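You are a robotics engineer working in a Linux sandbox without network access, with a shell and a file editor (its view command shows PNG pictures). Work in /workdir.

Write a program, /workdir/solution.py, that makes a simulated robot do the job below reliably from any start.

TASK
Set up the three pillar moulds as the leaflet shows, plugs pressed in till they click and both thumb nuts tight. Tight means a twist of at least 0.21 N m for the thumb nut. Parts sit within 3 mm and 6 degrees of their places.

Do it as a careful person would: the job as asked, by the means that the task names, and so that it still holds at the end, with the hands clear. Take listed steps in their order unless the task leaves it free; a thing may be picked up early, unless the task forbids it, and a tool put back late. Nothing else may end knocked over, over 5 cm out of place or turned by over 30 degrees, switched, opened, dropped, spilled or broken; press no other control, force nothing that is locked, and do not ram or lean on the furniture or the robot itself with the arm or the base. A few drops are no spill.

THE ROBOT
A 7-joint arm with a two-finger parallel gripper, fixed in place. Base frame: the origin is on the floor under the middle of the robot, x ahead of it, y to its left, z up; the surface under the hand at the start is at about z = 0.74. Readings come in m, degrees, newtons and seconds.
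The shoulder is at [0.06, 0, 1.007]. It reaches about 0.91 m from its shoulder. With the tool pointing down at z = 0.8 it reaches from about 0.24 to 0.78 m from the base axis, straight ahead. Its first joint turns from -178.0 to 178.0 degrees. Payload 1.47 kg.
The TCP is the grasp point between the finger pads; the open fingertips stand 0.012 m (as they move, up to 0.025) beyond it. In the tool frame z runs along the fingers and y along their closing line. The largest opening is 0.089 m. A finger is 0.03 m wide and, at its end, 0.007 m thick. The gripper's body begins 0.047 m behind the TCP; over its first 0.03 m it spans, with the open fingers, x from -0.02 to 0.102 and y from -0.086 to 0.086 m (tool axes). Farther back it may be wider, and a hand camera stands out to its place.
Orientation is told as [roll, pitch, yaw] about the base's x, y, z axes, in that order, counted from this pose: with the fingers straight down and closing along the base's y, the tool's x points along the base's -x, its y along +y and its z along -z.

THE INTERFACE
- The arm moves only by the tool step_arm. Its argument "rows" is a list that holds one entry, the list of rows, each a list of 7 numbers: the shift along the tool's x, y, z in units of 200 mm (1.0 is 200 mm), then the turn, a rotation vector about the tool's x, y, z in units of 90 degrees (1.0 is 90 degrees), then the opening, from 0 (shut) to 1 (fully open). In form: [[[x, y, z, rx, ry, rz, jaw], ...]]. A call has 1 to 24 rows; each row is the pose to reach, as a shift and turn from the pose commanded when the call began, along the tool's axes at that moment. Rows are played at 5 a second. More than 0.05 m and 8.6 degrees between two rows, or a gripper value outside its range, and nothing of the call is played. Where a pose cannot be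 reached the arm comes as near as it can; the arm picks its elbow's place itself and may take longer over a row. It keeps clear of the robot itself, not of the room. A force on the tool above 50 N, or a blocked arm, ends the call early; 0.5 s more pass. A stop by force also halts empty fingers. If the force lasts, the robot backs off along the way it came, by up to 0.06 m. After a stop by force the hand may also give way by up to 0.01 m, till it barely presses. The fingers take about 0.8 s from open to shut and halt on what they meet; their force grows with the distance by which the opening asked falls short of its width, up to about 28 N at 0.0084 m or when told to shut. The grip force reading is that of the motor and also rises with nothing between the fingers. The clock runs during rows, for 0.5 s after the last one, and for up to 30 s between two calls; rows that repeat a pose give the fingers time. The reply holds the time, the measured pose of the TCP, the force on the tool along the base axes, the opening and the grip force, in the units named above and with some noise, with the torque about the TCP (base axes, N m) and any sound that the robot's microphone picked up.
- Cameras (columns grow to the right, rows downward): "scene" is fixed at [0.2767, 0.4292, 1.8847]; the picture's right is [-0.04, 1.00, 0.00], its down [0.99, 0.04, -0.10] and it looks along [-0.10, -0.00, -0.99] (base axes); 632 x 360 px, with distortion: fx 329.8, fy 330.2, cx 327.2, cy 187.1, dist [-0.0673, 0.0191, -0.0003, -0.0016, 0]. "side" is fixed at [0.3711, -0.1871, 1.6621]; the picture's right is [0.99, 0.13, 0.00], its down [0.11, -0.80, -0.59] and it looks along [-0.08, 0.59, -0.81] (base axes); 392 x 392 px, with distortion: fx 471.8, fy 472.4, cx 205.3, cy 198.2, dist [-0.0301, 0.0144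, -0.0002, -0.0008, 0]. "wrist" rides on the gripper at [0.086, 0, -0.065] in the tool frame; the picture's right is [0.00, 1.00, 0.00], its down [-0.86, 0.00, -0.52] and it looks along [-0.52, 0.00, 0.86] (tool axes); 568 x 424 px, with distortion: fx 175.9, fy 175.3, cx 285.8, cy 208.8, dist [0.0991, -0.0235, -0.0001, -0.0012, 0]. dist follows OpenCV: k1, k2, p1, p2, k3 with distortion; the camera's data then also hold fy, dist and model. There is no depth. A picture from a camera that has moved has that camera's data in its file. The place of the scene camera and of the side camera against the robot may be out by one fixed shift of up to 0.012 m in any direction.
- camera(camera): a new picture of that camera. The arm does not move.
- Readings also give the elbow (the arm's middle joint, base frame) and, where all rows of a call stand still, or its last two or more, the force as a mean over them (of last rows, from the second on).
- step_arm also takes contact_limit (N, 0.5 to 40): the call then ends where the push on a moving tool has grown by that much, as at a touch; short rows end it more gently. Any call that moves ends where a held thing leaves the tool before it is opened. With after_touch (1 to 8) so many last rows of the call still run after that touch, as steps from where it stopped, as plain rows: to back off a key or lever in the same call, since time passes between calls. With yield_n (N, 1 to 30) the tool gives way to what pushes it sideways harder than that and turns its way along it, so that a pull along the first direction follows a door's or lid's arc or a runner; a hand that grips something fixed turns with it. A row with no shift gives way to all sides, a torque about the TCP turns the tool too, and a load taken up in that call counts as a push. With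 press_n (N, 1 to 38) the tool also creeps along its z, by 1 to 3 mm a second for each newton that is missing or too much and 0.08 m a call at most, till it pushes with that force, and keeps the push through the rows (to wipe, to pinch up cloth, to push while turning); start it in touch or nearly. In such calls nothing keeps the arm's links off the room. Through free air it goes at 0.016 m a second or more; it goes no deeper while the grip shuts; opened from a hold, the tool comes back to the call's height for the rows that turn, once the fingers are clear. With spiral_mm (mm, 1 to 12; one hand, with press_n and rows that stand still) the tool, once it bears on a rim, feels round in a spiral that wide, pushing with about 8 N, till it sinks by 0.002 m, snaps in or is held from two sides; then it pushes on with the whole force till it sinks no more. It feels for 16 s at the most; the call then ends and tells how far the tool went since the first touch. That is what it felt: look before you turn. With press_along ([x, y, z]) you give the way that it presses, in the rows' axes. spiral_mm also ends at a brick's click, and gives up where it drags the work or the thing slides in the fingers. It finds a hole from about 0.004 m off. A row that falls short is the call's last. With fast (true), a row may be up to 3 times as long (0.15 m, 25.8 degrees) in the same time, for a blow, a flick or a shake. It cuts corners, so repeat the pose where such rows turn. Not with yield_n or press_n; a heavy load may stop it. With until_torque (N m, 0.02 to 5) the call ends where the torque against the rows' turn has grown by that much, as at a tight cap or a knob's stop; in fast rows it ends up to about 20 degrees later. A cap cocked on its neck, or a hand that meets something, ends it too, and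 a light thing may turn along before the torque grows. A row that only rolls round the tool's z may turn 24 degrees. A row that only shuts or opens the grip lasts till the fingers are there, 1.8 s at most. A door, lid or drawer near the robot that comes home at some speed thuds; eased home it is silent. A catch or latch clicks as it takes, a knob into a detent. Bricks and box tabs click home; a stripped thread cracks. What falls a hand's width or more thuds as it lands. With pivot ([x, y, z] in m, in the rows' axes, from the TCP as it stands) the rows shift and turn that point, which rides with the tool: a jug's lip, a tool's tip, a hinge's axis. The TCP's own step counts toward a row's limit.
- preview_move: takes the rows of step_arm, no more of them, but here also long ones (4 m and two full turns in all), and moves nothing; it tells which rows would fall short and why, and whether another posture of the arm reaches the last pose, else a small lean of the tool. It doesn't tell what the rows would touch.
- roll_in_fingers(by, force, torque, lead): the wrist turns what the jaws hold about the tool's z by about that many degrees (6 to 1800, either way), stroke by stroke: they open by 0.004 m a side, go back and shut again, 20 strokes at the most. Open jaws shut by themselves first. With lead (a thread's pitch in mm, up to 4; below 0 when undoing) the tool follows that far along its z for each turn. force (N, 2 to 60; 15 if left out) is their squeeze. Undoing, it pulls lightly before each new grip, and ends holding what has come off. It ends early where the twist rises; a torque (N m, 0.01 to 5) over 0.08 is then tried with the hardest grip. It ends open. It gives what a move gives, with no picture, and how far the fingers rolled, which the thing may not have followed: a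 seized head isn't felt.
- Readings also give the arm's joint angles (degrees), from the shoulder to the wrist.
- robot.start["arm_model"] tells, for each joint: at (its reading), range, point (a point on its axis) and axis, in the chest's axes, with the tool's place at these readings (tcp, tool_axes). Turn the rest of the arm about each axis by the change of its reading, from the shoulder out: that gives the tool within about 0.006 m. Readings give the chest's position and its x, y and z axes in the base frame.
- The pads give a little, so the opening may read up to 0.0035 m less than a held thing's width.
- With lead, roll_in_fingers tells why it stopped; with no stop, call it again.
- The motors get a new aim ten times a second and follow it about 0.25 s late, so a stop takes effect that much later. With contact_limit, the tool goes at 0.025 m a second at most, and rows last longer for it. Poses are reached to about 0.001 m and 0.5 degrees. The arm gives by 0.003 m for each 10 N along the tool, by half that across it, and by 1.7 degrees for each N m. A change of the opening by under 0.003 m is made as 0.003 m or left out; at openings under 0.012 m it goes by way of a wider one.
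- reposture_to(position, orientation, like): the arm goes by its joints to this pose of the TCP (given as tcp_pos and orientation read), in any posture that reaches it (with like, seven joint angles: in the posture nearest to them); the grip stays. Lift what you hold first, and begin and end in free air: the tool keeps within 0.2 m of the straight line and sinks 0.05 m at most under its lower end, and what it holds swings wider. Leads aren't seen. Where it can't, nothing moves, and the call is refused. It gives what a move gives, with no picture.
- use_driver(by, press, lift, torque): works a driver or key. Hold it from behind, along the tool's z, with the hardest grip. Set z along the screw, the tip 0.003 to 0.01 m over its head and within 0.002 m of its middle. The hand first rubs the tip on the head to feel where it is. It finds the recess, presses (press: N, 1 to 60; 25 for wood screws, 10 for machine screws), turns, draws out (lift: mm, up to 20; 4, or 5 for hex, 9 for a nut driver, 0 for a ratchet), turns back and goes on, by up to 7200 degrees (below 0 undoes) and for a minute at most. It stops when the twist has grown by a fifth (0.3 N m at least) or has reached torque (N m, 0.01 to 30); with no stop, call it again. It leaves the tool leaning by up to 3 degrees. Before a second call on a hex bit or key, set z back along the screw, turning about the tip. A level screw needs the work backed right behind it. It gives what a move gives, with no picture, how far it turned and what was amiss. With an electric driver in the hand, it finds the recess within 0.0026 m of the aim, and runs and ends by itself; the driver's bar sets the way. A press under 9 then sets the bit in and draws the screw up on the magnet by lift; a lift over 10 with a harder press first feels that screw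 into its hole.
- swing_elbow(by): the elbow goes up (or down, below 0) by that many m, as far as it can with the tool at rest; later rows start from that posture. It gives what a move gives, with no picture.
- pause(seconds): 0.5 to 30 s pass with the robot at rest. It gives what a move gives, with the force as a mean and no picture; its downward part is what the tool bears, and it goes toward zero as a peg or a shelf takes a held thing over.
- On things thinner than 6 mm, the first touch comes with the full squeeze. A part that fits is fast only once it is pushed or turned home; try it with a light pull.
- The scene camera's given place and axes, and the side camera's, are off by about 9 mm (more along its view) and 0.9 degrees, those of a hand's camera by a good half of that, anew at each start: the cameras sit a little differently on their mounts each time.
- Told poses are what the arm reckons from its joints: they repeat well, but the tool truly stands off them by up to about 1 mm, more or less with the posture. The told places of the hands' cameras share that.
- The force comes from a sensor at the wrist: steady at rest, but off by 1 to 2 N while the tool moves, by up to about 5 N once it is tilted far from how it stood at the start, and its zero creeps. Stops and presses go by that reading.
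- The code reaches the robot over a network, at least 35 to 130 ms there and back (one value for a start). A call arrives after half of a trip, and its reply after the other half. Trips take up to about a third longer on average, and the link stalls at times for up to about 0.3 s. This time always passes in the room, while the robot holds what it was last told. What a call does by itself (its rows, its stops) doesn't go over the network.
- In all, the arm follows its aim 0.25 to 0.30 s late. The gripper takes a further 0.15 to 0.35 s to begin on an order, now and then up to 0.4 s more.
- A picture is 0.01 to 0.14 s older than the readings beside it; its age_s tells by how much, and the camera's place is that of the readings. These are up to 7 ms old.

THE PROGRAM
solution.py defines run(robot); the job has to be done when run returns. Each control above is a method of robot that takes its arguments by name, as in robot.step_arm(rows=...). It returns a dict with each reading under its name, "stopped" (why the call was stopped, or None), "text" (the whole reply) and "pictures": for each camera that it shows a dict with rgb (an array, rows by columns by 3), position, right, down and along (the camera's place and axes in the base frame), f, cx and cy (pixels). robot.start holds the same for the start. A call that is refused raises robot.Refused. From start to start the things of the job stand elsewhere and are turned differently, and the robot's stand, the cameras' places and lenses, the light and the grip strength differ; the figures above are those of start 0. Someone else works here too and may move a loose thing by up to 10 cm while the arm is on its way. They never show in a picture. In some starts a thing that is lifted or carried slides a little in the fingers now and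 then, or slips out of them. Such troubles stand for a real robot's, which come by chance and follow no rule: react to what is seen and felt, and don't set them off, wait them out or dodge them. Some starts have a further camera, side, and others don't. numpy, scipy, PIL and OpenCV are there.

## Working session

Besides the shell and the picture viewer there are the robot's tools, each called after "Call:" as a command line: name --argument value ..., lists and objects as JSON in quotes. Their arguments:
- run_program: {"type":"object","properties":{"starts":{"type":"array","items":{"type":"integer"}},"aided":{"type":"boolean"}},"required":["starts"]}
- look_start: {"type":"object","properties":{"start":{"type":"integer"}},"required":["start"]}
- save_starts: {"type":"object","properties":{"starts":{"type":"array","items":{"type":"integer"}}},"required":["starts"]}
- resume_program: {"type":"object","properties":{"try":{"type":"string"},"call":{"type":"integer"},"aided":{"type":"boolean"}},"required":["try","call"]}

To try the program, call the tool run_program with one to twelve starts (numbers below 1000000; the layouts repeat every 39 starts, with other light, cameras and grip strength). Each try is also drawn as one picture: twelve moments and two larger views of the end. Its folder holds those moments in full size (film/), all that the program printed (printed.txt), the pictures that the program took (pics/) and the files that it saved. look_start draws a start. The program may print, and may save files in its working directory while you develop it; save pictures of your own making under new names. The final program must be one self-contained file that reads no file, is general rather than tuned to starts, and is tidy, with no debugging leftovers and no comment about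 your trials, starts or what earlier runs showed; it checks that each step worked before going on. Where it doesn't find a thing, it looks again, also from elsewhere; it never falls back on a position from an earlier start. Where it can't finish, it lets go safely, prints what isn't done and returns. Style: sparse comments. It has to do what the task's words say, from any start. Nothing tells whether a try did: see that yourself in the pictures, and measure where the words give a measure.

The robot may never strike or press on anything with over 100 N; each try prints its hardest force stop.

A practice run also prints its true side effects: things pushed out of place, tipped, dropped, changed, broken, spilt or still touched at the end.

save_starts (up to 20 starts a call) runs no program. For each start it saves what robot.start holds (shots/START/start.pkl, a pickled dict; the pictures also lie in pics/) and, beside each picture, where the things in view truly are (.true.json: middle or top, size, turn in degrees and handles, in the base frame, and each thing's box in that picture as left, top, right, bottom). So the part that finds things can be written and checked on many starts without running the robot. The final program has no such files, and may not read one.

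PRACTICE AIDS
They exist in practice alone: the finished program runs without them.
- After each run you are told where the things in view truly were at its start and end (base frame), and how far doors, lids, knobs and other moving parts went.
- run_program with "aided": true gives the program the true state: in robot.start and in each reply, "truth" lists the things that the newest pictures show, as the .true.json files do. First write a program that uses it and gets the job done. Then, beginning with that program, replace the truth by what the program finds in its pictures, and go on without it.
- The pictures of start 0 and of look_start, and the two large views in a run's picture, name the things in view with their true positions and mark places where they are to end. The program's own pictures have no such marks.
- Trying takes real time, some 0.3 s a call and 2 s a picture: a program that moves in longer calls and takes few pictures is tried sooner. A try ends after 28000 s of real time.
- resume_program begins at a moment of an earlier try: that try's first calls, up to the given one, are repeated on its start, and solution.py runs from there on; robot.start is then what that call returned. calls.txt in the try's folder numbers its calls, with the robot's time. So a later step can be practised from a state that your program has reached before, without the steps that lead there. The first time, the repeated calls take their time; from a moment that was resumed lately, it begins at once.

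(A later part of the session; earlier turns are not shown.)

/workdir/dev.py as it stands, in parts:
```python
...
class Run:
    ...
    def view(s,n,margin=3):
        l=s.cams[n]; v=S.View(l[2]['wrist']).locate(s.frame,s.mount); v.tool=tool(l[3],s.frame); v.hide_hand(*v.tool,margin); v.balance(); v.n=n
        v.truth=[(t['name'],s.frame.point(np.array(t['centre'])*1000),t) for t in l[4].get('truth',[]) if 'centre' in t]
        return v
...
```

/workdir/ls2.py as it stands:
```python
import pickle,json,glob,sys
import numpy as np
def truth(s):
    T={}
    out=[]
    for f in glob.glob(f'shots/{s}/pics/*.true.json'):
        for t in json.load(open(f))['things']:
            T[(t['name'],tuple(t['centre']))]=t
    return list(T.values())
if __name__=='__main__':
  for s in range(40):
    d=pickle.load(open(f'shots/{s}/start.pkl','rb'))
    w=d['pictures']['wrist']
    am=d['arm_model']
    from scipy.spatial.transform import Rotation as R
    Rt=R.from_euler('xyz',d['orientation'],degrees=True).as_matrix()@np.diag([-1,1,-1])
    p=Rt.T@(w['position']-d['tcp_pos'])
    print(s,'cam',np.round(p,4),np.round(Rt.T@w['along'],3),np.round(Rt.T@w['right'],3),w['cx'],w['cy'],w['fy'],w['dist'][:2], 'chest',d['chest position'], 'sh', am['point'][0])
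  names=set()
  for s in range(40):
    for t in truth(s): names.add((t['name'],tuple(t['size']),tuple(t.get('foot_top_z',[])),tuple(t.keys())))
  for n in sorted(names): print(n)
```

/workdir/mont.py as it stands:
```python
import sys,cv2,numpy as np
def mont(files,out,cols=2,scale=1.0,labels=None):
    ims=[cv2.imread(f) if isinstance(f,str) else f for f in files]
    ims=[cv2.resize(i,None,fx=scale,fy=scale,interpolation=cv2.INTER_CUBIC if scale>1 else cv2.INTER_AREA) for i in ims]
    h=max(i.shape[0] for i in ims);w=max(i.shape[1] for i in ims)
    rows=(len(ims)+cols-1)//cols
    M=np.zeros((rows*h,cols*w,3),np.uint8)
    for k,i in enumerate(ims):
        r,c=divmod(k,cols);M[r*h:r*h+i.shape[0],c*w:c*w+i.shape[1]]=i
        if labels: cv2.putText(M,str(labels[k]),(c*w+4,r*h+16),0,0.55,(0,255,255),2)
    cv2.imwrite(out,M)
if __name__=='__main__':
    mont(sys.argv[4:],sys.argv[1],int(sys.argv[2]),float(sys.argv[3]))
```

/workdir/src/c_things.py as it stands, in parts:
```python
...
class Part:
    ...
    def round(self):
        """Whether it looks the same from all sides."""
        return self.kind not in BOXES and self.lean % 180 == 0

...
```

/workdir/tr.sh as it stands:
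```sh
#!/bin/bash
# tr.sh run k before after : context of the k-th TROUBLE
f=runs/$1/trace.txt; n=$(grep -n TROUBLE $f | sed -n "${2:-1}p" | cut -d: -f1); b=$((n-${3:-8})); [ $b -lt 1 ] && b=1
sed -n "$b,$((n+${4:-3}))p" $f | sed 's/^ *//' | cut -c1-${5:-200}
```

View /workdir/o.png

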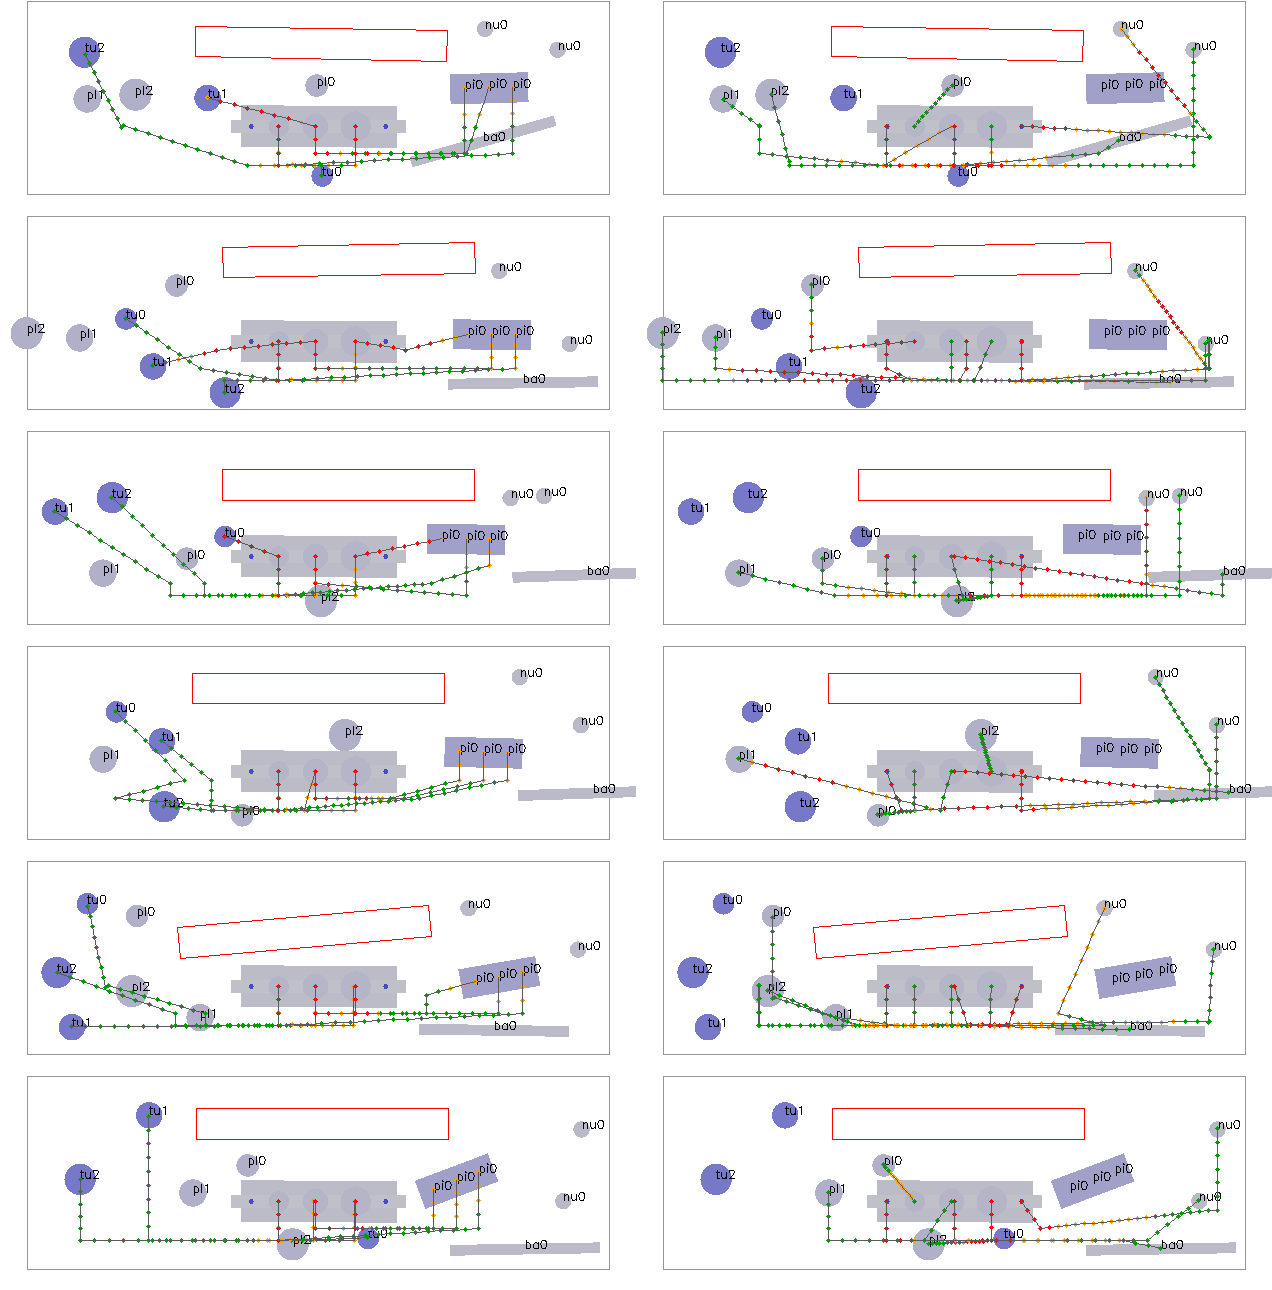

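Call:
run_program --starts '[79,167,171,129,123,152,113,200,201,202,203,204]' --aided true

```text
start 79: the program ran to its end; ended at 1056 s after 378 calls; force stops 0; side effects: none; picture: runs/031_start79/film.png
truly, at the start (base frame, m): slim mould tube middle [0.166, 0.462, 0.78], turned 144.0 degrees; wick pin middle [0.505, 0.221, 0.806], turned 145.0 degrees; medium mould tube middle [0.163, 0.642, 0.78], turned -152.0 degrees; wick pin middle [0.538, 0.199, 0.806], turned 145.0 degrees; wide mould tube middle [0.15, 0.743, 0.78], turned 149.0 degrees; wick pin middle [0.571, 0.176, 0.806], turned 145.0 degrees; wick bar middle [0.445, 0.142, 0.747], turned -54.0 degrees; mould plug middle [0.222, 0.694, 0.752], turned 163.0 degrees; mould plug middle [0.182, 0.543, 0.752], turned -103.0 degrees; mould plug middle [0.027, 0.642, 0.752], turned 96.0 degrees; thumb nut middle [0.597, 0.112, 0.747], turned -179.0 degrees; thumb nut middle [0.599, 0.275, 0.747], turned -150.0 degrees; mould leaflet middle [0.414, 0.5, 0.89], turned -46.0 degrees
truly, at the end (base frame, m): slim mould tube middle [0.261, 0.425, 0.805], turned -153.0 degrees; wick pin middle [0.352, 0.334, 0.819], turned -136.0 degrees; medium mould tube middle [0.303, 0.382, 0.805], turned -167.0 degrees; wick pin middle [0.305, 0.381, 0.819], turned -150.0 degrees; wide mould tube middle [0.351, 0.334, 0.805], turned 0.0 degrees; wick pin middle [0.261, 0.425, 0.819], turned -87.0 degrees; wick bar middle [0.308, 0.378, 0.852], turned -45.0 degrees; mould plug middle [0.261, 0.425, 0.765], turned -177.0 degrees; mould plug middle [0.304, 0.382, 0.765], turned -83.0 degrees; mould plug middle [0.351, 0.334, 0.764], turned -16.0 degrees; thumb nut middle [0.387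, 0.299, 0.866], turned 119.0 degrees; thumb nut middle [0.228, 0.457, 0.867], turned 25.0 degrees; mould leaflet middle [0.414, 0.5, 0.89], turned -46.0 degrees
Setback: stopped in row 8: the held thing left the tool; the commanded pose is now the measured one.
Done.
t 1056 cpu 45

start 167: the program ran to its end; ended at 1058 s after 401 calls; force stops 0; side effects: none; picture: runs/031_start167/film.png
truly, at the start (base frame, m): slim mould tube middle [0.066, 0.457, 0.78], turned -93.0 degrees; wick pin middle [0.389, 0.275, 0.806], turned 135.0 degrees; medium mould tube middle [0.072, 0.673, 0.78], turned -179.0 degrees; wick pin middle [0.417, 0.246, 0.806], turned 135.0 degrees; wide mould tube middle [-0.041, 0.606, 0.78], turned 9.0 degrees; wick pin middle [0.445, 0.218, 0.806], turned 135.0 degrees; wick bar middle [0.369, 0.159, 0.747], turned -50.0 degrees; mould plug middle [0.015, 0.774, 0.752], turned -114.0 degrees; mould plug middle [-0.124, 0.684, 0.752], turned 48.0 degrees; mould plug middle [0.046, 0.577, 0.752], turned -48.0 degrees; thumb nut middle [0.511, 0.075, 0.747], turned -142.0 degrees; thumb nut middle [0.488, 0.358, 0.747], turned 60.0 degrees; mould leaflet middle [0.292, 0.521, 0.89], turned -43.0 degrees; pin block middle [0.417, 0.247, 0.76], turned -45.0 degrees
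truly, at the end (base frame, m): slim mould tube middle [0.154, 0.461, 0.805], turned -78.0 degrees; wick pin middle [0.246, 0.369, 0.819], turned -160.0 degrees; medium mould tube middle [0.198, 0.417, 0.805], turned 87.0 degrees; wick pin middle [0.198, 0.416, 0.819], turned -135.0 degrees; wide mould tube middle [0.245, 0.37, 0.805], turned -2.0 degrees; wick pin middle [0.155, 0.46, 0.819], turned -85.0 degrees; wick bar middle [0.202, 0.413, 0.852], turned -45.0 degrees; mould plug middle [0.155, 0.46, 0.765], turned 151.0 degrees; mould plug middle [0.198, 0.417, 0.765], turned 33.0 degrees; mould plug middle [0.245, 0.37, 0.765], turned 175.0 degrees; thumb nut middle [0.122, 0.493, 0.867], turned 110.0 degrees; thumb nut middle [0.281, 0.334, 0.866], turned 175.0 degrees; mould leaflet middle [0.292, 0.521, 0.89], turned -43.0 degrees
Setback: the nut is not where it was.
Done.
t 1058 cpu 59

start 171: the program ran to its end; ended at 1122 s after 419 calls; force stops 0; side effects: none; picture: runs/031_start171/film.png
truly, at the start (base frame, m): slim mould tube middle [0.498, 0.39, 0.78], turned 54.0 degrees; wick pin middle [0.405, -0.2, 0.806], turned 111.0 degrees; medium mould tube middle [0.447, 0.135, 0.78], turned 47.0 degrees; wick pin middle [0.419, -0.237, 0.806], turned 111.0 degrees; wide mould tube middle [0.352, 0.475, 0.78], turned -112.0 degrees; wick pin middle [0.433, -0.275, 0.806], turned 111.0 degrees; wick bar middle [0.309, -0.142, 0.747], turned -78.0 degrees; mould plug middle [0.321, 0.329, 0.752], turned 60.0 degrees; mould plug middle [0.438, 0.257, 0.752], turned -168.0 degrees; mould plug middle [0.354, 0.218, 0.752], turned -67.0 degrees; thumb nut middle [0.521, -0.238, 0.747], turned -127.0 degrees; thumb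 nut middle [0.398, -0.438, 0.747], turned -155.0 degrees; mould leaflet middle [0.544, 0.05, 0.89], turned -90.0 degrees
truly, at the end (base frame, m): slim mould tube middle [0.385, 0.117, 0.805], turned 59.0 degrees; wick pin middle [0.384, -0.013, 0.819], turned 81.0 degrees; medium mould tube middle [0.384, 0.055, 0.805], turned -48.0 degrees; wick pin middle [0.385, 0.054, 0.819], turned 165.0 degrees; wide mould tube middle [0.385, -0.012, 0.805], turned -70.0 degrees; wick pin middle [0.385, 0.117, 0.819], turned -134.0 degrees; wick bar middle [0.385, 0.05, 0.852], turned -90.0 degrees; mould plug middle [0.385, 0.116, 0.765], turned 78.0 degrees; mould plug middle [0.385, 0.055, 0.765], turned 167.0 degrees; mould plug middle [0.385, -0.012, 0.765], turned -54.0 degrees; thumb nut middle [0.385, -0.062, 0.866], turned -2.0 degrees; thumb nut middle [0.385, 0.162, 0.867], turned 117.0 degrees; mould leaflet middle [0.544, 0.05, 0.89], turned -90.0 degrees
Setback: the wide tube is not where it was put.
Done.
t 1122 cpu 70

start 129: the program ran to its end; ended at 1325 s after 516 calls; force stops 0; side effects: none; picture: runs/031_start129/film.png
truly, at the start (base frame, m): slim mould tube middle [0.485, 0.287, 0.78], turned -115.0 degrees; wick pin middle [0.419, -0.285, 0.806], turned 88.0 degrees; medium mould tube middle [0.436, 0.211, 0.78], turned 97.0 degrees; wick pin middle [0.418, -0.325, 0.806], turned 88.0 degrees; wide mould tube middle [0.327, 0.207, 0.78], turned 64.0 degrees; wick pin middle [0.417, -0.365, 0.806], turned 88.0 degrees; wick bar middle [0.351, -0.508, 0.747], turned 92.0 degrees; mould plug middle [0.313, 0.077, 0.752], turned 152.0 degrees; mould plug middle [0.406, 0.309, 0.752], turned -124.0 degrees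; mould plug middle [0.447, -0.094, 0.752], turned -69.0 degrees; thumb nut middle [0.464, -0.487, 0.747], turned -26.0 degrees; thumb nut middle [0.544, -0.385, 0.747], turned -134.0 degrees; mould leaflet middle [0.545, -0.05, 0.89], turned -90.0 degrees
truly, at the end (base frame, m): slim mould tube middle [0.385, 0.017, 0.805], turned -89.0 degrees; wick pin middle [0.418, -0.285, 0.806], turned 88.0 degrees; medium mould tube middle [0.386, -0.045, 0.805], turned 56.0 degrees; wick pin middle [0.356, -0.045, 0.806], turned 148.0 degrees; wide mould tube middle [0.385, -0.112, 0.805], turned -26.0 degrees; wick pin middle [0.386, 0.016, 0.819], turned -138.0 degrees; wick bar middle [0.386, -0.051, 0.852], turned -90.0 degrees; mould plug middle [0.385, 0.016, 0.765], turned -144.0 degrees; mould plug middle [0.385, -0.045, 0.765], turned -170.0 degrees; mould plug middle [0.385, -0.112, 0.765], turned 39.0 degrees; thumb nut middle [0.385, 0.062, 0.867], turned -150.0 degrees; thumb nut middle [0.385, -0.162, 0.866], turned 31.0 degrees; mould leaflet middle [0.545, -0.05, 0.89], turned -90.0 degrees
Setback: a pin does not go home.
Not done: pin not found, pin not fitted.
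t 1325 cpu 114

start 123: the program ran to its end; ended at 1190 s after 474 calls; force stops 0; side effects: none; picture: runs/031_start123/film.png
truly, at the start (base frame, m): slim mould tube middle [0.045, 0.557, 0.78], turned -34.0 degrees; wick pin middle [0.52, 0.193, 0.806], turned 160.0 degrees; medium mould tube middle [0.207, 0.646, 0.78], turned -123.0 degrees; wick pin middle [0.558, 0.179, 0.806], turned 160.0 degrees; wide mould tube middle [0.082, 0.69, 0.78], turned 81.0 degrees; wick pin middle [0.596, 0.166, 0.806], turned 160.0 degrees; wick bar middle [0.586, 0.003, 0.747], turned 120.0 degrees; mould plug middle [0.267, 0.512, 0.752], turned 130.0 degrees; mould plug middle [-0.015, 0.622, 0.752], turned -172.0 degrees; mould plug middle [0.159, 0.509, 0.752], turned -15.0 degrees; thumb nut middle [0.39, 0.375, 0.747], turned -34.0 degrees; thumb nut middle [0.641, 0.265, 0.747], turned -51.0 degrees; mould leaflet middle [0.427, 0.482, 0.89], turned -46.0 degrees; pin block middle [0.558, 0.181, 0.76], turned -20.0 degrees
truly, at the end (base frame, m): slim mould tube middle [0.261, 0.425, 0.805], turned -29.0 degrees; wick pin middle [0.352, 0.335, 0.819], turned -119.0 degrees; medium mould tube middle [0.304, 0.381, 0.805], turned -99.0 degrees; wick pin middle [0.304, 0.383, 0.819], turned -146.0 degrees; wide mould tube middle [0.352, 0.335, 0.805], turned 89.0 degrees; wick pin middle [0.261, 0.425, 0.819], turned -86.0 degrees; wick bar middle [0.308, 0.378, 0.852], turned -45.0 degrees; mould plug middle [0.261, 0.425, 0.765], turned 38.0 degrees; mould plug middle [0.304, 0.382, 0.765], turned 147.0 degrees; mould plug middle [0.351, 0.334, 0.765], turned -127.0 degrees; thumb nut middle [0.387, 0.299, 0.866], turned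 158.0 degrees; thumb nut middle [0.228, 0.457, 0.867], turned -43.0 degrees; mould leaflet middle [0.427, 0.482, 0.89], turned -46.0 degrees
Setback: the grip missed the nut.
Setback: something is in the way of the hand at the red plug.
Setback: stopped in row 1: the held thing left the tool; the commanded pose is now the measured one.
Setback: stopped in row 13: the held thing left the tool; the commanded pose is now the measured one.
Done.
t 1190 cpu 72

start 152: the program ran to its end; ended at 1008 s after 345 calls; force stops 0; side effects: none; picture: runs/031_start152/film.png
truly, at the start (base frame, m): slim mould tube middle [0.539, 0.496, 0.78], turned 144.0 degrees; wick pin middle [0.632, -0.085, 0.806], turned 81.0 degrees; medium mould tube middle [0.567, 0.319, 0.78], turned 73.0 degrees; wick pin middle [0.625, -0.124, 0.806], turned 81.0 degrees; wide mould tube middle [0.582, 0.421, 0.78], turned -79.0 degrees; wick pin middle [0.618, -0.164, 0.806], turned 81.0 degrees; wick bar middle [0.514, -0.216, 0.747], turned 84.0 degrees; mould plug middle [0.756, 0.463, 0.752], turned 85.0 degrees; mould plug middle [0.648, 0.162, 0.752], turned -1.0 degrees; mould plug middle [0.682, 0.525, 0.752], turned -85.0 degrees; thumb nut middle [0.76, -0.163, 0.747], turned 179.0 degrees; thumb nut middle [0.682, -0.284, 0.747], turned 41.0 degrees; mould leaflet middle [0.744, 0.1, 0.89], turned -90.0 degrees; pin block middle [0.626, -0.124, 0.76], turned -99.0 degrees
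truly, at the end (base frame, m): slim mould tube middle [0.585, 0.166, 0.805], turned 160.0 degrees; wick pin middle [0.585, 0.039, 0.819], turned 170.0 degrees; medium mould tube middle [0.585, 0.105, 0.805], turned 52.0 degrees; wick pin middle [0.586, 0.106, 0.819], turned 165.0 degrees; wide mould tube middle [0.585, 0.039, 0.805], turned -69.0 degrees; wick bar middle [0.585, 0.101, 0.852], turned -90.0 degrees; mould plug middle [0.585, 0.166, 0.765], turned 39.0 degrees; mould plug middle [0.585, 0.105, 0.765], turned -171.0 degrees; mould plug middle [0.585, 0.038, 0.765], turned -83.0 degrees; thumb nut middle [0.585, -0.012, 0.866], turned 47.0 degrees; thumb nut middle [0.585, 0.212, 0.867], turned -66.0 degrees
Done.
t 1008 cpu 54

start 113: the program ran to its end; ended at 1163 s after 453 calls; force stops 0; side effects: none; picture: runs/031_start113/film.png
truly, at the start (base frame, m): slim mould tube middle [0.539, 0.496, 0.78], turned 144.0 degrees; wick pin middle [0.632, -0.085, 0.806], turned 81.0 degrees; medium mould tube middle [0.567, 0.319, 0.78], turned 73.0 degrees; wick pin middle [0.625, -0.124, 0.806], turned 81.0 degrees; wide mould tube middle [0.582, 0.421, 0.78], turned -79.0 degrees; wick pin middle [0.618, -0.164, 0.806], turned 81.0 degrees; wick bar middle [0.514, -0.216, 0.747], turned 84.0 degrees; mould plug middle [0.756, 0.463, 0.752], turned 85.0 degrees; mould plug middle [0.648, 0.162, 0.752], turned -1.0 degrees; mould plug middle [0.682, 0.525, 0.752], turned -85.0 degrees; thumb nut middle [0.76, -0.163, 0.747], turned 179.0 degrees; thumb nut middle [0.682, -0.284, 0.747], turned 41.0 degrees; mould leaflet middle [0.744, 0.1, 0.89], turned -90.0 degrees
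truly, at the end (base frame, m): slim mould tube middle [0.585, 0.167, 0.805], turned 159.0 degrees; wick pin middle [0.586, 0.167, 0.819], turned 96.0 degrees; medium mould tube middle [0.585, 0.106, 0.805], turned 52.0 degrees; wick pin middle [0.586, 0.038, 0.819], turned 155.0 degrees; wide mould tube middle [0.585, 0.039, 0.805], turned 4.0 degrees; wick pin middle [0.585, 0.105, 0.819], turned 158.0 degrees; wick bar middle [0.586, 0.1, 0.852], turned -90.0 degrees; mould plug middle [0.585, 0.166, 0.765], turned 36.0 degrees; mould plug middle [0.585, 0.105, 0.765], turned -171.0 degrees; mould plug middle [0.585, 0.038, 0.765], turned -76.0 degrees; thumb nut middle [0.585, -0.012, 0.866], turned 51.0 degrees; thumb nut middle [0.585, 0.212, 0.867], turned -54.0 degrees
Setback: the wide tube does not go home.
Setback: stopped in row 14: the held thing left the tool; the commanded pose is now the measured one.
Setback: stopped in row 4: the held thing left the tool; the commanded pose is now the measured one.
Done.
t 1163 cpu 66

start 200: the program ran to its end; ended at 938 s after 359 calls; force stops 0; side effects: none; picture: runs/031_start200/film.png
truly, at the start (base frame, m): slim mould tube middle [0.121, 0.649, 0.78], turned -75.0 degrees; wick pin middle [0.529, 0.176, 0.806], turned 144.0 degrees; medium mould tube middle [0.223, 0.64, 0.78], turned -146.0 degrees; wick pin middle [0.562, 0.153, 0.806], turned 144.0 degrees; wide mould tube middle [0.153, 0.514, 0.78], turned -121.0 degrees; wick pin middle [0.594, 0.129, 0.806], turned 144.0 degrees; wick bar middle [0.537, 0.059, 0.747], turned -50.0 degrees; mould plug middle [0.264, 0.327, 0.752], turned 0.0 degrees; mould plug middle [0.085, 0.56, 0.752], turned 23.0 degrees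; mould plug middle [0.193, 0.388, 0.752], turned 166.0 degrees; thumb nut middle [0.601, 0.262, 0.747], turned -119.0 degrees; thumb nut middle [0.674, 0.251, 0.747], turned 56.0 degrees; mould leaflet middle [0.424, 0.46, 0.89], turned -39.0 degrees
truly, at the end (base frame, m): slim mould tube middle [0.296, 0.39, 0.805], turned -65.0 degrees; wick pin middle [0.387, 0.3, 0.819], turned 108.0 degrees; medium mould tube middle [0.339, 0.346, 0.805], turned 144.0 degrees; wick pin middle [0.339, 0.346, 0.819], turned -157.0 degrees; wide mould tube middle [0.387, 0.299, 0.805], turned 158.0 degrees; wick pin middle [0.297, 0.39, 0.819], turned -86.0 degrees; wick bar middle [0.344, 0.343, 0.852], turned -45.0 degrees; mould plug middle [0.296, 0.39, 0.765], turned 78.0 degrees; mould plug middle [0.339, 0.346, 0.765], turned 14.0 degrees; mould plug middle [0.387, 0.299, 0.765], turned 77.0 degrees; thumb nut middle [0.264, 0.422, 0.867], turned 7.0 degrees; thumb nut middle [0.422, 0.264, 0.866], turned -115.0 degrees; mould leaflet middle [0.424, 0.46, 0.89], turned -39.0 degrees
Done.
t 938 cpu 40

start 201: the program ran to its end; ended at 966 s after 350 calls; force stops 0; side effects: none; picture: runs/031_start201/film.png
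truly, at the start (base frame, m): slim mould tube middle [0.045, 0.557, 0.78], turned -34.0 degrees; wick pin middle [0.52, 0.193, 0.806], turned 160.0 degrees; medium mould tube middle [0.207, 0.646, 0.78], turned -123.0 degrees; wick pin middle [0.558, 0.179, 0.806], turned 160.0 degrees; wide mould tube middle [0.082, 0.69, 0.78], turned 81.0 degrees; wick pin middle [0.596, 0.166, 0.806], turned 160.0 degrees; wick bar middle [0.586, 0.003, 0.747], turned 120.0 degrees; mould plug middle [0.267, 0.512, 0.752], turned 130.0 degrees; mould plug middle [-0.015, 0.622, 0.752], turned -172.0 degrees; mould plug middle [0.159, 0.509, 0.752], turned -15.0 degrees; thumb nut middle [0.39, 0.375, 0.747], turned -34.0 degrees; thumb nut middle [0.641, 0.265, 0.747], turned -51.0 degrees; mould leaflet middle [0.427, 0.482, 0.89], turned -46.0 degrees; pin block middle [0.558, 0.181, 0.76], turned -20.0 degrees
truly, at the end (base frame, m): slim mould tube middle [0.261, 0.425, 0.805], turned -29.0 degrees; wick pin middle [0.352, 0.334, 0.819], turned -121.0 degrees; medium mould tube middle [0.304, 0.382, 0.805], turned -143.0 degrees; wick pin middle [0.305, 0.383, 0.819], turned -146.0 degrees; wide mould tube middle [0.352, 0.334, 0.805], turned 90.0 degrees; wick pin middle [0.261, 0.426, 0.819], turned -85.0 degrees; wick bar middle [0.308, 0.379, 0.852], turned -45.0 degrees; mould plug middle [0.261, 0.425, 0.765], turned 51.0 degrees; mould plug middle [0.304, 0.382, 0.765], turned -172.0 degrees; mould plug middle [0.351, 0.334, 0.765], turned -121.0 degrees; thumb nut middle [0.228, 0.457, 0.867], turned 97.0 degrees; thumb nut middle [0.387, 0.299, 0.866], turned 116.0 degrees; mould leaflet middle [0.427, 0.482, 0.89], turned -46.0 degrees
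Done.
t 966 cpu 44

start 202: the program ran to its end; ended at 917 s after 327 calls; force stops 0; side effects: none; picture: runs/031_start202/film.png
truly, at the start (base frame, m): slim mould tube middle [0.221, 0.441, 0.78], turned -45.0 degrees; wick pin middle [0.474, 0.182, 0.806], turned 135.0 degrees; medium mould tube middle [0.05, 0.671, 0.78], turned -152.0 degrees; wick pin middle [0.502, 0.153, 0.806], turned 135.0 degrees; wide mould tube middle [0.134, 0.62, 0.78], turned 98.0 degrees; wick pin middle [0.53, 0.125, 0.806], turned 135.0 degrees; wick bar middle [0.603, -0.031, 0.747], turned 137.0 degrees; mould plug middle [0.15, 0.46, 0.752], turned -78.0 degrees; mould plug middle [0.034, 0.542, 0.752], turned -14.0 degrees; mould plug middle [0.258, 0.252, 0.752], turned 71.0 degrees; thumb nut middle [0.603, 0.15, 0.747], turned 95.0 degrees; thumb nut middle [0.645, 0.113, 0.747], turned -106.0 degrees; pin block middle [0.502, 0.155, 0.76], turned -45.0 degrees; mould leaflet middle [0.443, 0.371, 0.89], turned -45.0 degrees
truly, at the end (base frame, m): slim mould tube middle [0.261, 0.354, 0.805], turned -20.0 degrees; wick pin middle [0.353, 0.263, 0.819], turned 119.0 degrees; medium mould tube middle [0.304, 0.311, 0.805], turned -136.0 degrees; wick pin middle [0.305, 0.312, 0.819], turned -151.0 degrees; wide mould tube middle [0.352, 0.264, 0.805], turned 13.0 degrees; wick pin middle [0.261, 0.353, 0.819], turned -87.0 degrees; wick bar middle [0.309, 0.307, 0.852], turned -45.0 degrees; mould plug middle [0.261, 0.354, 0.765], turned -77.0 degrees; mould plug middle [0.304, 0.311, 0.765], turned -10.0 degrees; mould plug middle [0.351, 0.264, 0.765], turned -14.0 degrees; thumb nut middle [0.387, 0.228, 0.866], turned -89.0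 degrees; thumb nut middle [0.228, 0.387, 0.867], turned 153.0 degrees; mould leaflet middle [0.443, 0.371, 0.89], turned -45.0 degrees
Setback: a pose is out of reach.
Done.
t 916 cpu 39

start 203: the program ran to its end; ended at 921 s after 331 calls; force stops 0; side effects: none; picture: runs/031_start203/film.png
truly, at the start (base frame, m): slim mould tube middle [0.175, 0.611, 0.78], turned 8.0 degrees; wick pin middle [0.419, 0.193, 0.806], turned 131.0 degrees; medium mould tube middle [-0.041, 0.636, 0.78], turned -148.0 degrees; wick pin middle [0.446, 0.163, 0.806], turned 131.0 degrees; wide mould tube middle [0.08, 0.717, 0.78], turned 3.0 degrees; wick pin middle [0.472, 0.133, 0.806], turned 131.0 degrees; wick bar middle [0.486, -0.024, 0.747], turned 120.0 degrees; mould plug middle [0.109, 0.588, 0.752], turned -125.0 degrees; mould plug middle [0.105, 0.425, 0.752], turned 96.0 degrees; mould plug middle [0.148, 0.517, 0.752], turned -166.0 degrees; thumb nut middle [0.547, 0.199, 0.747], turned -14.0 degrees; thumb nut middle [0.342, 0.358, 0.747], turned -9.0 degrees; pin block middle [0.446, 0.164, 0.76], turned -49.0 degrees; mould leaflet middle [0.385, 0.456, 0.89], turned -45.0 degrees
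truly, at the end (base frame, m): slim mould tube middle [0.225, 0.389, 0.805], turned -7.0 degrees; wick pin middle [0.316, 0.3, 0.819], turned -154.0 degrees; medium mould tube middle [0.269, 0.347, 0.805], turned 172.0 degrees; wick pin middle [0.269, 0.347, 0.819], turned -140.0 degrees; wide mould tube middle [0.316, 0.299, 0.805], turned 2.0 degrees; wick pin middle [0.225, 0.39, 0.819], turned -91.0 degrees; wick bar middle [0.273, 0.343, 0.852], turned -45.0 degrees; mould plug middle [0.226, 0.39, 0.765], turned -61.0 degrees; mould plug middle [0.269, 0.346, 0.765], turned 115.0 degrees; mould plug middle [0.316, 0.299, 0.765], turned 84.0 degrees; thumb nut middle [0.351, 0.264, 0.866], turned 41.0 degrees; thumb nut middle [0.193, 0.422, 0.867], turned 42.0 degrees; mould leaflet middle [0.385, 0.456, 0.89], turned -45.0 degrees
Done.
t 921 cpu 49

start 204: the program ran to its end; ended at 954 s after 323 calls; force stops 0; side effects: none; picture: runs/031_start204/film.png
truly, at the start (base frame, m): slim mould tube middle [0.439, 0.131, 0.78], turned 58.0 degrees; wick pin middle [0.417, -0.206, 0.806], turned 96.0 degrees; medium mould tube middle [0.42, 0.461, 0.78], turned 111.0 degrees; wick pin middle [0.421, -0.246, 0.806], turned 96.0 degrees; wide mould tube middle [0.504, 0.383, 0.78], turned -176.0 degrees; wick pin middle [0.425, -0.285, 0.806], turned 96.0 degrees; wick bar middle [0.313, -0.146, 0.747], turned 101.0 degrees; mould plug middle [0.316, 0.344, 0.752], turned 145.0 degrees; mould plug middle [0.405, 0.354, 0.752], turned 112.0 degrees; mould plug middle [0.432, 0.264, 0.752], turned -51.0 degrees; thumb nut middle [0.455, 0.02, 0.747], turned 71.0 degrees; thumb nut middle [0.532, -0.385, 0.747], turned 98.0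 degrees; mould leaflet middle [0.547, 0.034, 0.89], turned -89.0 degrees
truly, at the end (base frame, m): slim mould tube middle [0.385, 0.116, 0.805], turned 178.0 degrees; wick pin middle [0.386, -0.012, 0.819], turned 65.0 degrees; medium mould tube middle [0.385, 0.056, 0.805], turned 70.0 degrees; wick pin middle [0.386, 0.056, 0.819], turned 165.0 degrees; wide mould tube middle [0.385, -0.012, 0.805], turned 83.0 degrees; wick pin middle [0.385, 0.117, 0.819], turned -130.0 degrees; wick bar middle [0.386, 0.05, 0.852], turned -90.0 degrees; mould plug middle [0.385, 0.116, 0.765], turned 151.0 degrees; mould plug middle [0.385, 0.055, 0.765], turned 118.0 degrees; mould plug middle [0.385, -0.012, 0.765], turned -156.0 degrees; thumb nut middle [0.385, 0.162, 0.867], turned 165.0 degrees; thumb nut middle [0.385, -0.062, 0.866], turned -107.0 degrees; mould leaflet middle [0.547, 0.034, 0.89], turned -89.0 degrees
Done.
t 954 cpu 52
```

```bash
cd /workdir && ./tr.sh 031_start129 1 32 14 170; grep -n 'TRUE wick pin' runs/031_start152/trace.txt | tail -2 | cut -c1-150
```

```text
= measure (0.13 pin*[-3.2  5.5 61.8 80. ])
> transfer M(pin[-5.3 -7.1 33.9 80. ] y80 turn0 slant0 c0 -> pin*[-5.  0. 21. 80.])
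> pick M(pin[-5.3 -7.1 33.9 80. ] y80 turn0 slant0 c0 -> pin*[-5.  0. 21. 80.])
.#346 t946 step  p[ -4.3  -7.8 297.   79.9   0.1] w26.7 F[-0.2  0.2  0.3] q[-8  0  0  2]  
> sight pin[-5.3 -7.1 33.9 80. ]
#347 cam TRUE wick bar [  1.3   0.6 112. ] rel [  8.9   4.3 185. ] tilt 0 yaw 0
= measure (0.62 pin[-4.5 -6.5 33.9 80. ])
= spot (0.95 pin[-5.3 -9.1 33.9 80. ])
= measure (0.62 pin[-4.5 -6.5 33.9 80. ])
> reach_down [ -4.5  -6.5 201.   80.    0. ] pin[-4.5 -6.5 33.9 80. ]
!#348 t952 step {'contact_limit': 5} p[ -4.8  -6.5 201.5  79.8   0. ] w26.7 F[-0.3  0.2  0.5] q[-8  0  0  2]  
> sight pin[-4.5 -6.5 33.9 80. ]
#349 cam TRUE wick bar [  1.3   0.6 112. ] rel [ 8.1  4.9 89.5] tilt 0 yaw 0
= measure (0.57 pin[-4.8 -8.6 33.9 80. ])
= spot (0.85 pin[ -6.5 -12.5  33.9  80. ])
= measure (0.54 pin[-4.9 -9.5 33.9 80. ])
.#350 t953 step  p[ -4.5  -8.9 189.6  80.3   0.1] w26.7 F[-0.5  0.3  0.2] q[-8  0  0  2]  
> reach_down [ -4.8  -8.6 160.   80.    0. ] pin[-4.8 -8.6 33.9 80. ]
!#351 t955 step {'contact_limit': 5} p[ -4.6  -8.5 160.1  79.8  -0.4] w26.7 F[-0.4  0.3  0.6] q[-8  0  0  2]  
.#352 t957 step  p[ -4.6  -8.7 159.9  79.8  -0.4] w14.8 F[-0.6  0.4  0.6] q[-8  0  0  2]  
> check_hold ([0.2 1.  0. ] [-1.   0.2  0. ]) (0 -3 3)
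> fit_pin pin*[-5.  0. 21. 80.]
> carry pin*[-5.  0. 21. 80.] 112.00
.#353 t959 step  p[ -6.8  -0.4 266.8  80.3   0.2] w14.8 F[-0.5  0.3  0.4] q[-8  0  0  2]  
> check_hold ([-0. -0. -1.] [-1.   0.2  0. ]) [5]
.#354 t960 step  p[ -4.1   0.2 259.1  79.7  -0.2] w14.8 F[-0.4  0.2  0.5] q[-8  0  0  2]  
.#355 t961 step  p[ -5.4  -0.4 259.   80.3   0.2] w14.8 F[-0.3  0.3  0.6] q[-8  0  0  2]  
!#356 t965 step {'contact_limit': 1.5} p[ -4.9   0.1 243.6  79.8  -0.2] w14.8 F[-0.4  0.3  0.8] q[-8  0  0  2] 18: TOUCH 
.#357 t966 step  p[ -5.2  -0.2 246.8  79.8   0.2] w14.8 F[-0.3  0.2  0.3] q[-8  0  0  3]  
.#358 t967 step  p[ -5.4  -0.9 246.8  80.3  -0.2] w14.8 F[-0.3  0.1  0.3] q[-8  0  0  2]  
!#359 t970 step {'contact_limit': 1.5} p[ -4.5  -1.5 236.8  79.8   0.1] w14.8 F[-0.9  0.2  0.7] q[-8  0  0  2]  
!#360 t973 step {'contact_limit': 3} p[ -5.1  -1.  195.3  79.8   0.2] w14.8 F[-0.3  0.3  0.5] q[-8  0  0  2] 11: TOUCH 
TROUBLE a pin does not go home
> back_off
.#361 t974 step  p[ -5.2  -0.9 220.6  79.8  -0.2] w14.8 F[-0.4  0.5  0.3] q[-8  0  0  3]  
> fit_pin pin[-4.8 -8.6 33.9 80. ]
> carry pin[-4.8 -8.6 33.9 80. ] 20.13
.#362 t976 step  p[ -4.8  -8.6 264.2  80.    0. ] w14.8 F[-0.6  0.3  0.5] q[-8  0  0  2]  
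> check_hold ([-0. -0. -1.] [-1.   0.2  0. ]) [5]
.#363 t977 step  p[ -4.7  -9.3 180.3  80.   -0.1] w14.8 F[-1.9  0.8  1.2] q[-8  0  0  2]  
.#364 t978 step  p[ -5.   -8.4 180.4  80.   -0.1] w14.8 F[-2.6 -0.1  0.9] q[-8  0  0  2]  
!#365 t980 step {'contact_limit': 1.5} p[ -5.1  -8.4 179.8  80.    0.4] w14.8 F[-0.8  0.4  0.6] q[-8  0  0  2] 4: TOUCH 
.#366 t981 step  p[ -4.9  -8.  182.9  80.    0.4] w14.8 F[-0.5  0.3  0.2] q[-8  0  0  2]  
.#367 t982 step  p[ -5.5  -9.7 182.7  80.   -0.1] w14.8 F[-0.5  0.4  0.2] q[-8  0  0  3]  
!#368 t985 step {'contact_limit': 1.5} p[ -5.2  -9.9 172.3  80.   -0.1] w14.8 F[-0.9  0.4  0.4] q[-8  0  0  2] 12: TOUCH 
.#369 t986 step  p[ -5.3  -9.8 175.5  80.    0. ] w14.8 F[-0.4  0.4  0.3] q[-8  0  0  2]  
.#370 t987 step  p[ -4.7  -8.5 175.3  80.   -0.3] w14.8 F[-2.3  1.   0.7] q[-8  0  0  2]  
713:      #316 cam TRUE wick pin [225.6  38.9  66. ] rel [  1.4  -0.8 109. ] tilt 1 yaw 170
747:      #331 cam TRUE wick pin [185.6  45.9  66. ] rel [  2.5  -1.  109.5] tilt 2 yaw 170
```

```bash
cd /workdir && f=runs/031_start129/trace.txt; n=$(grep -n TROUBLE $f | head -1 | cut -d: -f1); sed -n "$((n-95)),$((n-32))p" $f | sed 's/^ *//' | grep -v '^\.' | cut -c1-150 | tail -42; python3 -c "
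from dev import *
R=Run('031_start129')
for n in sorted(R.cams):
    if 325<n<420:
        v=R.view(n); print(n,[(c.round(1).tolist(),t['tilt']) for nm,c,t in v.truth if 'wick pin' in nm and c[0]<100])
" | head -14
```

```text
!#291 t868 step {'contact_limit': 1.5} p[ -4.5  -0.  245.5  79.9  -0.3] w14.8 F[-0.3  0.   0.8] q[ 14 -19 -10  11] 17: TOUCH 
!#294 t872 step {'contact_limit': 1.5} p[ -5.1  -1.  245.5  79.9   0.1] w14.8 F[0.1 0.1 0.9] q[ 14 -18 -10  12] 6: TOUCH 
!#297 t875 step {'contact_limit': 1.5} p[ -4.4   1.  245.4  80.1  -0.2] w14.8 F[0.  0.1 0.8] q[ 14 -19 -10  11] 6: TOUCH 
!#300 t879 step {'contact_limit': 1.5} p[ -4.4  -1.3 245.4  80.1  -0.2] w14.8 F[0.  0.3 0.9] q[ 14 -19 -10  11] 6: TOUCH 
!#303 t883 step {'contact_limit': 1.5} p[ -5.6   0.9 245.4  79.6  -0.2] w14.8 F[-0.3  0.   0.8] q[ 14 -18 -10  12] 6: TOUCH 
!#306 t887 step {'contact_limit': 1.5} p[ -6.1   0.1 245.5  80.1  -0.1] w14.8 F[0.1 0.3 0.7] q[ 14 -18 -10  11] 6: TOUCH 
!#309 t891 step {'contact_limit': 1.5} p[ -3.8   0.2 245.5  80.1   0.3] w14.8 F[0.1 0.4 0.5] q[ 14 -18 -10  11] 6: TOUCH 
!#312 t895 step {'contact_limit': 1.5} p[ -5.3  -2.1 245.5  80.1  -0.3] w14.8 F[0.1 0.2 0.5] q[ 13 -18 -10  11] 6: TOUCH 
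!#315 t898 step {'contact_limit': 1.5} p[ -4.6   2.3 245.3  79.8   0.2] w14.8 F[-0.2  0.2  0.6] q[ 13 -18 -10  11] 5: TOUCH 
!#318 t902 step {'contact_limit': 1.5} p[ -4.1  -2.4 245.3  80.3  -0.4] w14.8 F[0.1 0.2 0.6] q[ 13 -18 -10  11] 6: TOUCH 
!#321 t906 step {'contact_limit': 1.5} p[ -5.6   2.7 245.3  79.8   0.2] w14.8 F[-0.2  0.1  0.6] q[ 13 -18 -10  11] 6: TOUCH 
!#324 t910 step {'contact_limit': 1.5} p[ -6.2  -1.4 245.5  79.8   0.1] w14.8 F[-0.1  0.4  0.8] q[ 13 -18 -10  12] 6: TOUCH 
!#327 t914 step {'contact_limit': 1.5} p[ -2.9   1.8 245.4  80.3   0.1] w14.8 F[-0.1  0.3  0.6] q[ 13 -18 -10  10] 6: TOUCH 
!#330 t919 step {'contact_limit': 1.5} p[ -5.9  -4.1 237.2  79.8   0.1] w14.8 F[-0.2  0.3  0.3] q[ 13 -18 -10  12]  
!#331 t922 step {'contact_limit': 3} p[ -5.5  -3.4 180.9  79.8   0. ] w14.8 F[-0.6  0.   0.3] q[ 12 -19 -10  11] 14: TOUCH 
> let_go pin*[-5.  0. 21. 80.]
> confirm pin*[-5.  0. 21. 80.]
#334 cam TRUE wick bar [  1.3   0.6 112. ] rel [ 5.7  6.1 76.4] tilt 0 yaw 0
= measure (0.39 pin*[-4.3 -0.1 17.4 80. ])
> look_round [ -5.   0. 138.]
!#336 t928 step {'contact_limit': 5} p[ -4.2   1.2 189.1  75.2 -10.2] w38.9 F[-0.1 -0.1  0.3] q[ 13 -20  -4  11]  
#337 cam TRUE wick bar [  1.3   0.6 112. ] rel [14.5  5.9 75.7] tilt 0 yaw 0
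!#339 t933 swin {'by': 0.2} p[ -6.3   0.1 190.7 164.8 -10.3] w38.9 F[-0.3  0.5  0.5] T0.01 q[  2  -3 -13 -69]  {'out of reach, approached': 'row 1'}
!#340 t934 step {'contact_limit': 5} p[ -6.2   0.1 190.7 164.7  -9.7] w38.9 F[-0.4  0.6  0.3] q[  2  -3 -12 -70]  
#341 cam TRUE wick bar [  1.3   0.6 112. ] rel [ 6.3  2.9 78.8] tilt 0 yaw 0
!#344 t941 step {'contact_limit': 5} p[ -3.9  -0.1 189.5 -14.7  -9.7] w38.9 F[-0.4 -0.1  0.3] q[-23   8  16  81]  
#345 cam TRUE wick bar [  1.3   0.6 112. ] rel [17.8 -1.9 75.6] tilt 0 yaw 0
= measure (0.33 pin*[-4.7 -3.3 26.4 80. ])
= measure (0.32 pin*[-4.6 -3.4 26.4 80. ])
= measure (0.55 pin*[-5.3 -7.1 33.9 80. ])
= measure (0.25 pin*[-5.  -4.1 44.9 80. ])
= measure (0.13 pin*[-3.2  5.5 61.8 80. ])
334 [([-4.7, -12.4, 93.0], 6), ([-65.7, 0.5, 79.0], 0)]
337 [([-4.7, -12.4, 93.0], 6), ([-65.7, 0.5, 79.0], 0)]
341 [([-4.7, -12.4, 93.0], 6), ([-65.7, 0.5, 79.0], 0)]
345 [([-4.7, -12.4, 93.0], 6), ([-65.7, 0.5, 79.0], 0)]
347 [([-4.7, -12.4, 93.0], 6), ([-65.7, 0.5, 79.0], 0)]
349 [([-4.7, -12.4, 93.0], 6), ([-65.7, 0.5, 79.0], 0)]
402 [([-5.7, -29.4, 66.0], 8), ([-65.7, 0.5, 79.0], 0)]
404 [([-5.7, -29.4, 66.0], 8), ([-65.7, 0.5, 79.0], 0)]
406 [([-5.7, -29.4, 66.0], 8), ([-65.7, 0.5, 79.0], 0)]
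408 [([-5.7, -29.4, 66.0], 8), ([-65.7, 0.5, 79.0], 0)]
410 [([-5.7, -29.4, 66.0], 8), ([-65.7, 0.5, 79.0], 0)]
412 [([-5.7, -29.4, 66.0], 8), ([-65.7, 0.5, 79.0], 0)]
415 [([-5.7, -29.4, 66.0], 8), ([-65.7, 0.5, 79.0], 0)]
418 [([-5.7, -29.4, 66.0], 8), ([-65.7, 0.5, 79.0], 0)]
```

```bash
cd /workdir && cat > t25.py <<'E'
import re,glob,sys,collections
import numpy as np
out=[]
for f in sorted(glob.glob('runs/0*_start*/trace.txt')):
    if f[5:8]<sys.argv[1]: continue
    T=open(f).read()
    for m in re.finditer(r'> fit_pin pin\*\[(.*?)\](.*?)(> let_go|TROUBLE)(.*?)(> transfer|> straighten|$)',T,re.S):
        body=m[2]; pecks=re.findall(r"'contact_limit': 1.5\} p\[(.*?)\]",body); fin=re.findall(r"'contact_limit': 3\} p\[(.*?)\]",body)
        if not fin: continue
        g=np.array(m[1].split(),float); p=np.array(pecks[-1].split(),float); q=np.array(fin[0].split(),float)
        a=np.radians(g[3]); d=p[:2]-g[:2]
        if abs(q[4])<3: out.append((len(pecks),round(d@[np.cos(a),np.sin(a)],1),round(d@[-np.sin(a),np.cos(a)],1),round(q[2]-147),int(g[3]),'look_round' in m[4]))
print(len(out)); print('pecks',sorted(collections.Counter(o[0] for o in out).items())); print('left',sorted(collections.Counter(o[3] for o in out).items()))
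print([tuple(map(float,o)) for o in out if o[0]>6 or o[3]>20 or o[5]])
E
python3 t25.py 022
```

```text
117
pecks [(1, 43), (2, 16), (3, 27), (4, 14), (5, 2), (6, 2), (7, 3), (8, 1), (9, 4), (11, 1), (13, 1), (14, 1), (15, 1), (18, 1)]
left [(-1, 15), (0, 61), (1, 7), (2, 2), (3, 1), (5, 1), (6, 4), (7, 6), (8, 3), (9, 3), (10, 1), (13, 2), (14, 1), (15, 1), (16, 1), (18, 1), (20, 1), (21, 1), (24, 1), (25, 1), (34, 1), (36, 1), (48, 1)]
[(1.0, 0.8, -0.0, 24.0, 30.0, 0.0), (13.0, 1.6, 1.2, 18.0, 30.0, 0.0), (9.0, 2.5, 0.4, 25.0, 30.0, 0.0), (15.0, 3.6, 0.3, 36.0, 30.0, 0.0), (18.0, -3.0, -1.2, 0.0, 150.0, 0.0), (9.0, 1.9, -0.4, -1.0, 30.0, 0.0), (8.0, -2.2, -0.1, 13.0, 150.0, 0.0), (1.0, 0.4, -0.8, 21.0, 160.0, 0.0), (14.0, -4.2, 0.2, 34.0, 80.0, 1.0), (2.0, -1.4, -0.8, 48.0, 80.0, 0.0), (7.0, 0.7, -1.8, 0.0, 160.0, 0.0), (7.0, 1.1, -1.4, 0.0, 160.0, 0.0), (11.0, 2.7, -1.7, 0.0, 95.0, 0.0), (9.0, 2.9, -0.2, 0.0, 160.0, 0.0), (9.0, 2.1, -0.4, -1.0, 30.0, 0.0), (7.0, 1.1, 0.6, 20.0, 105.0, 0.0)]
```

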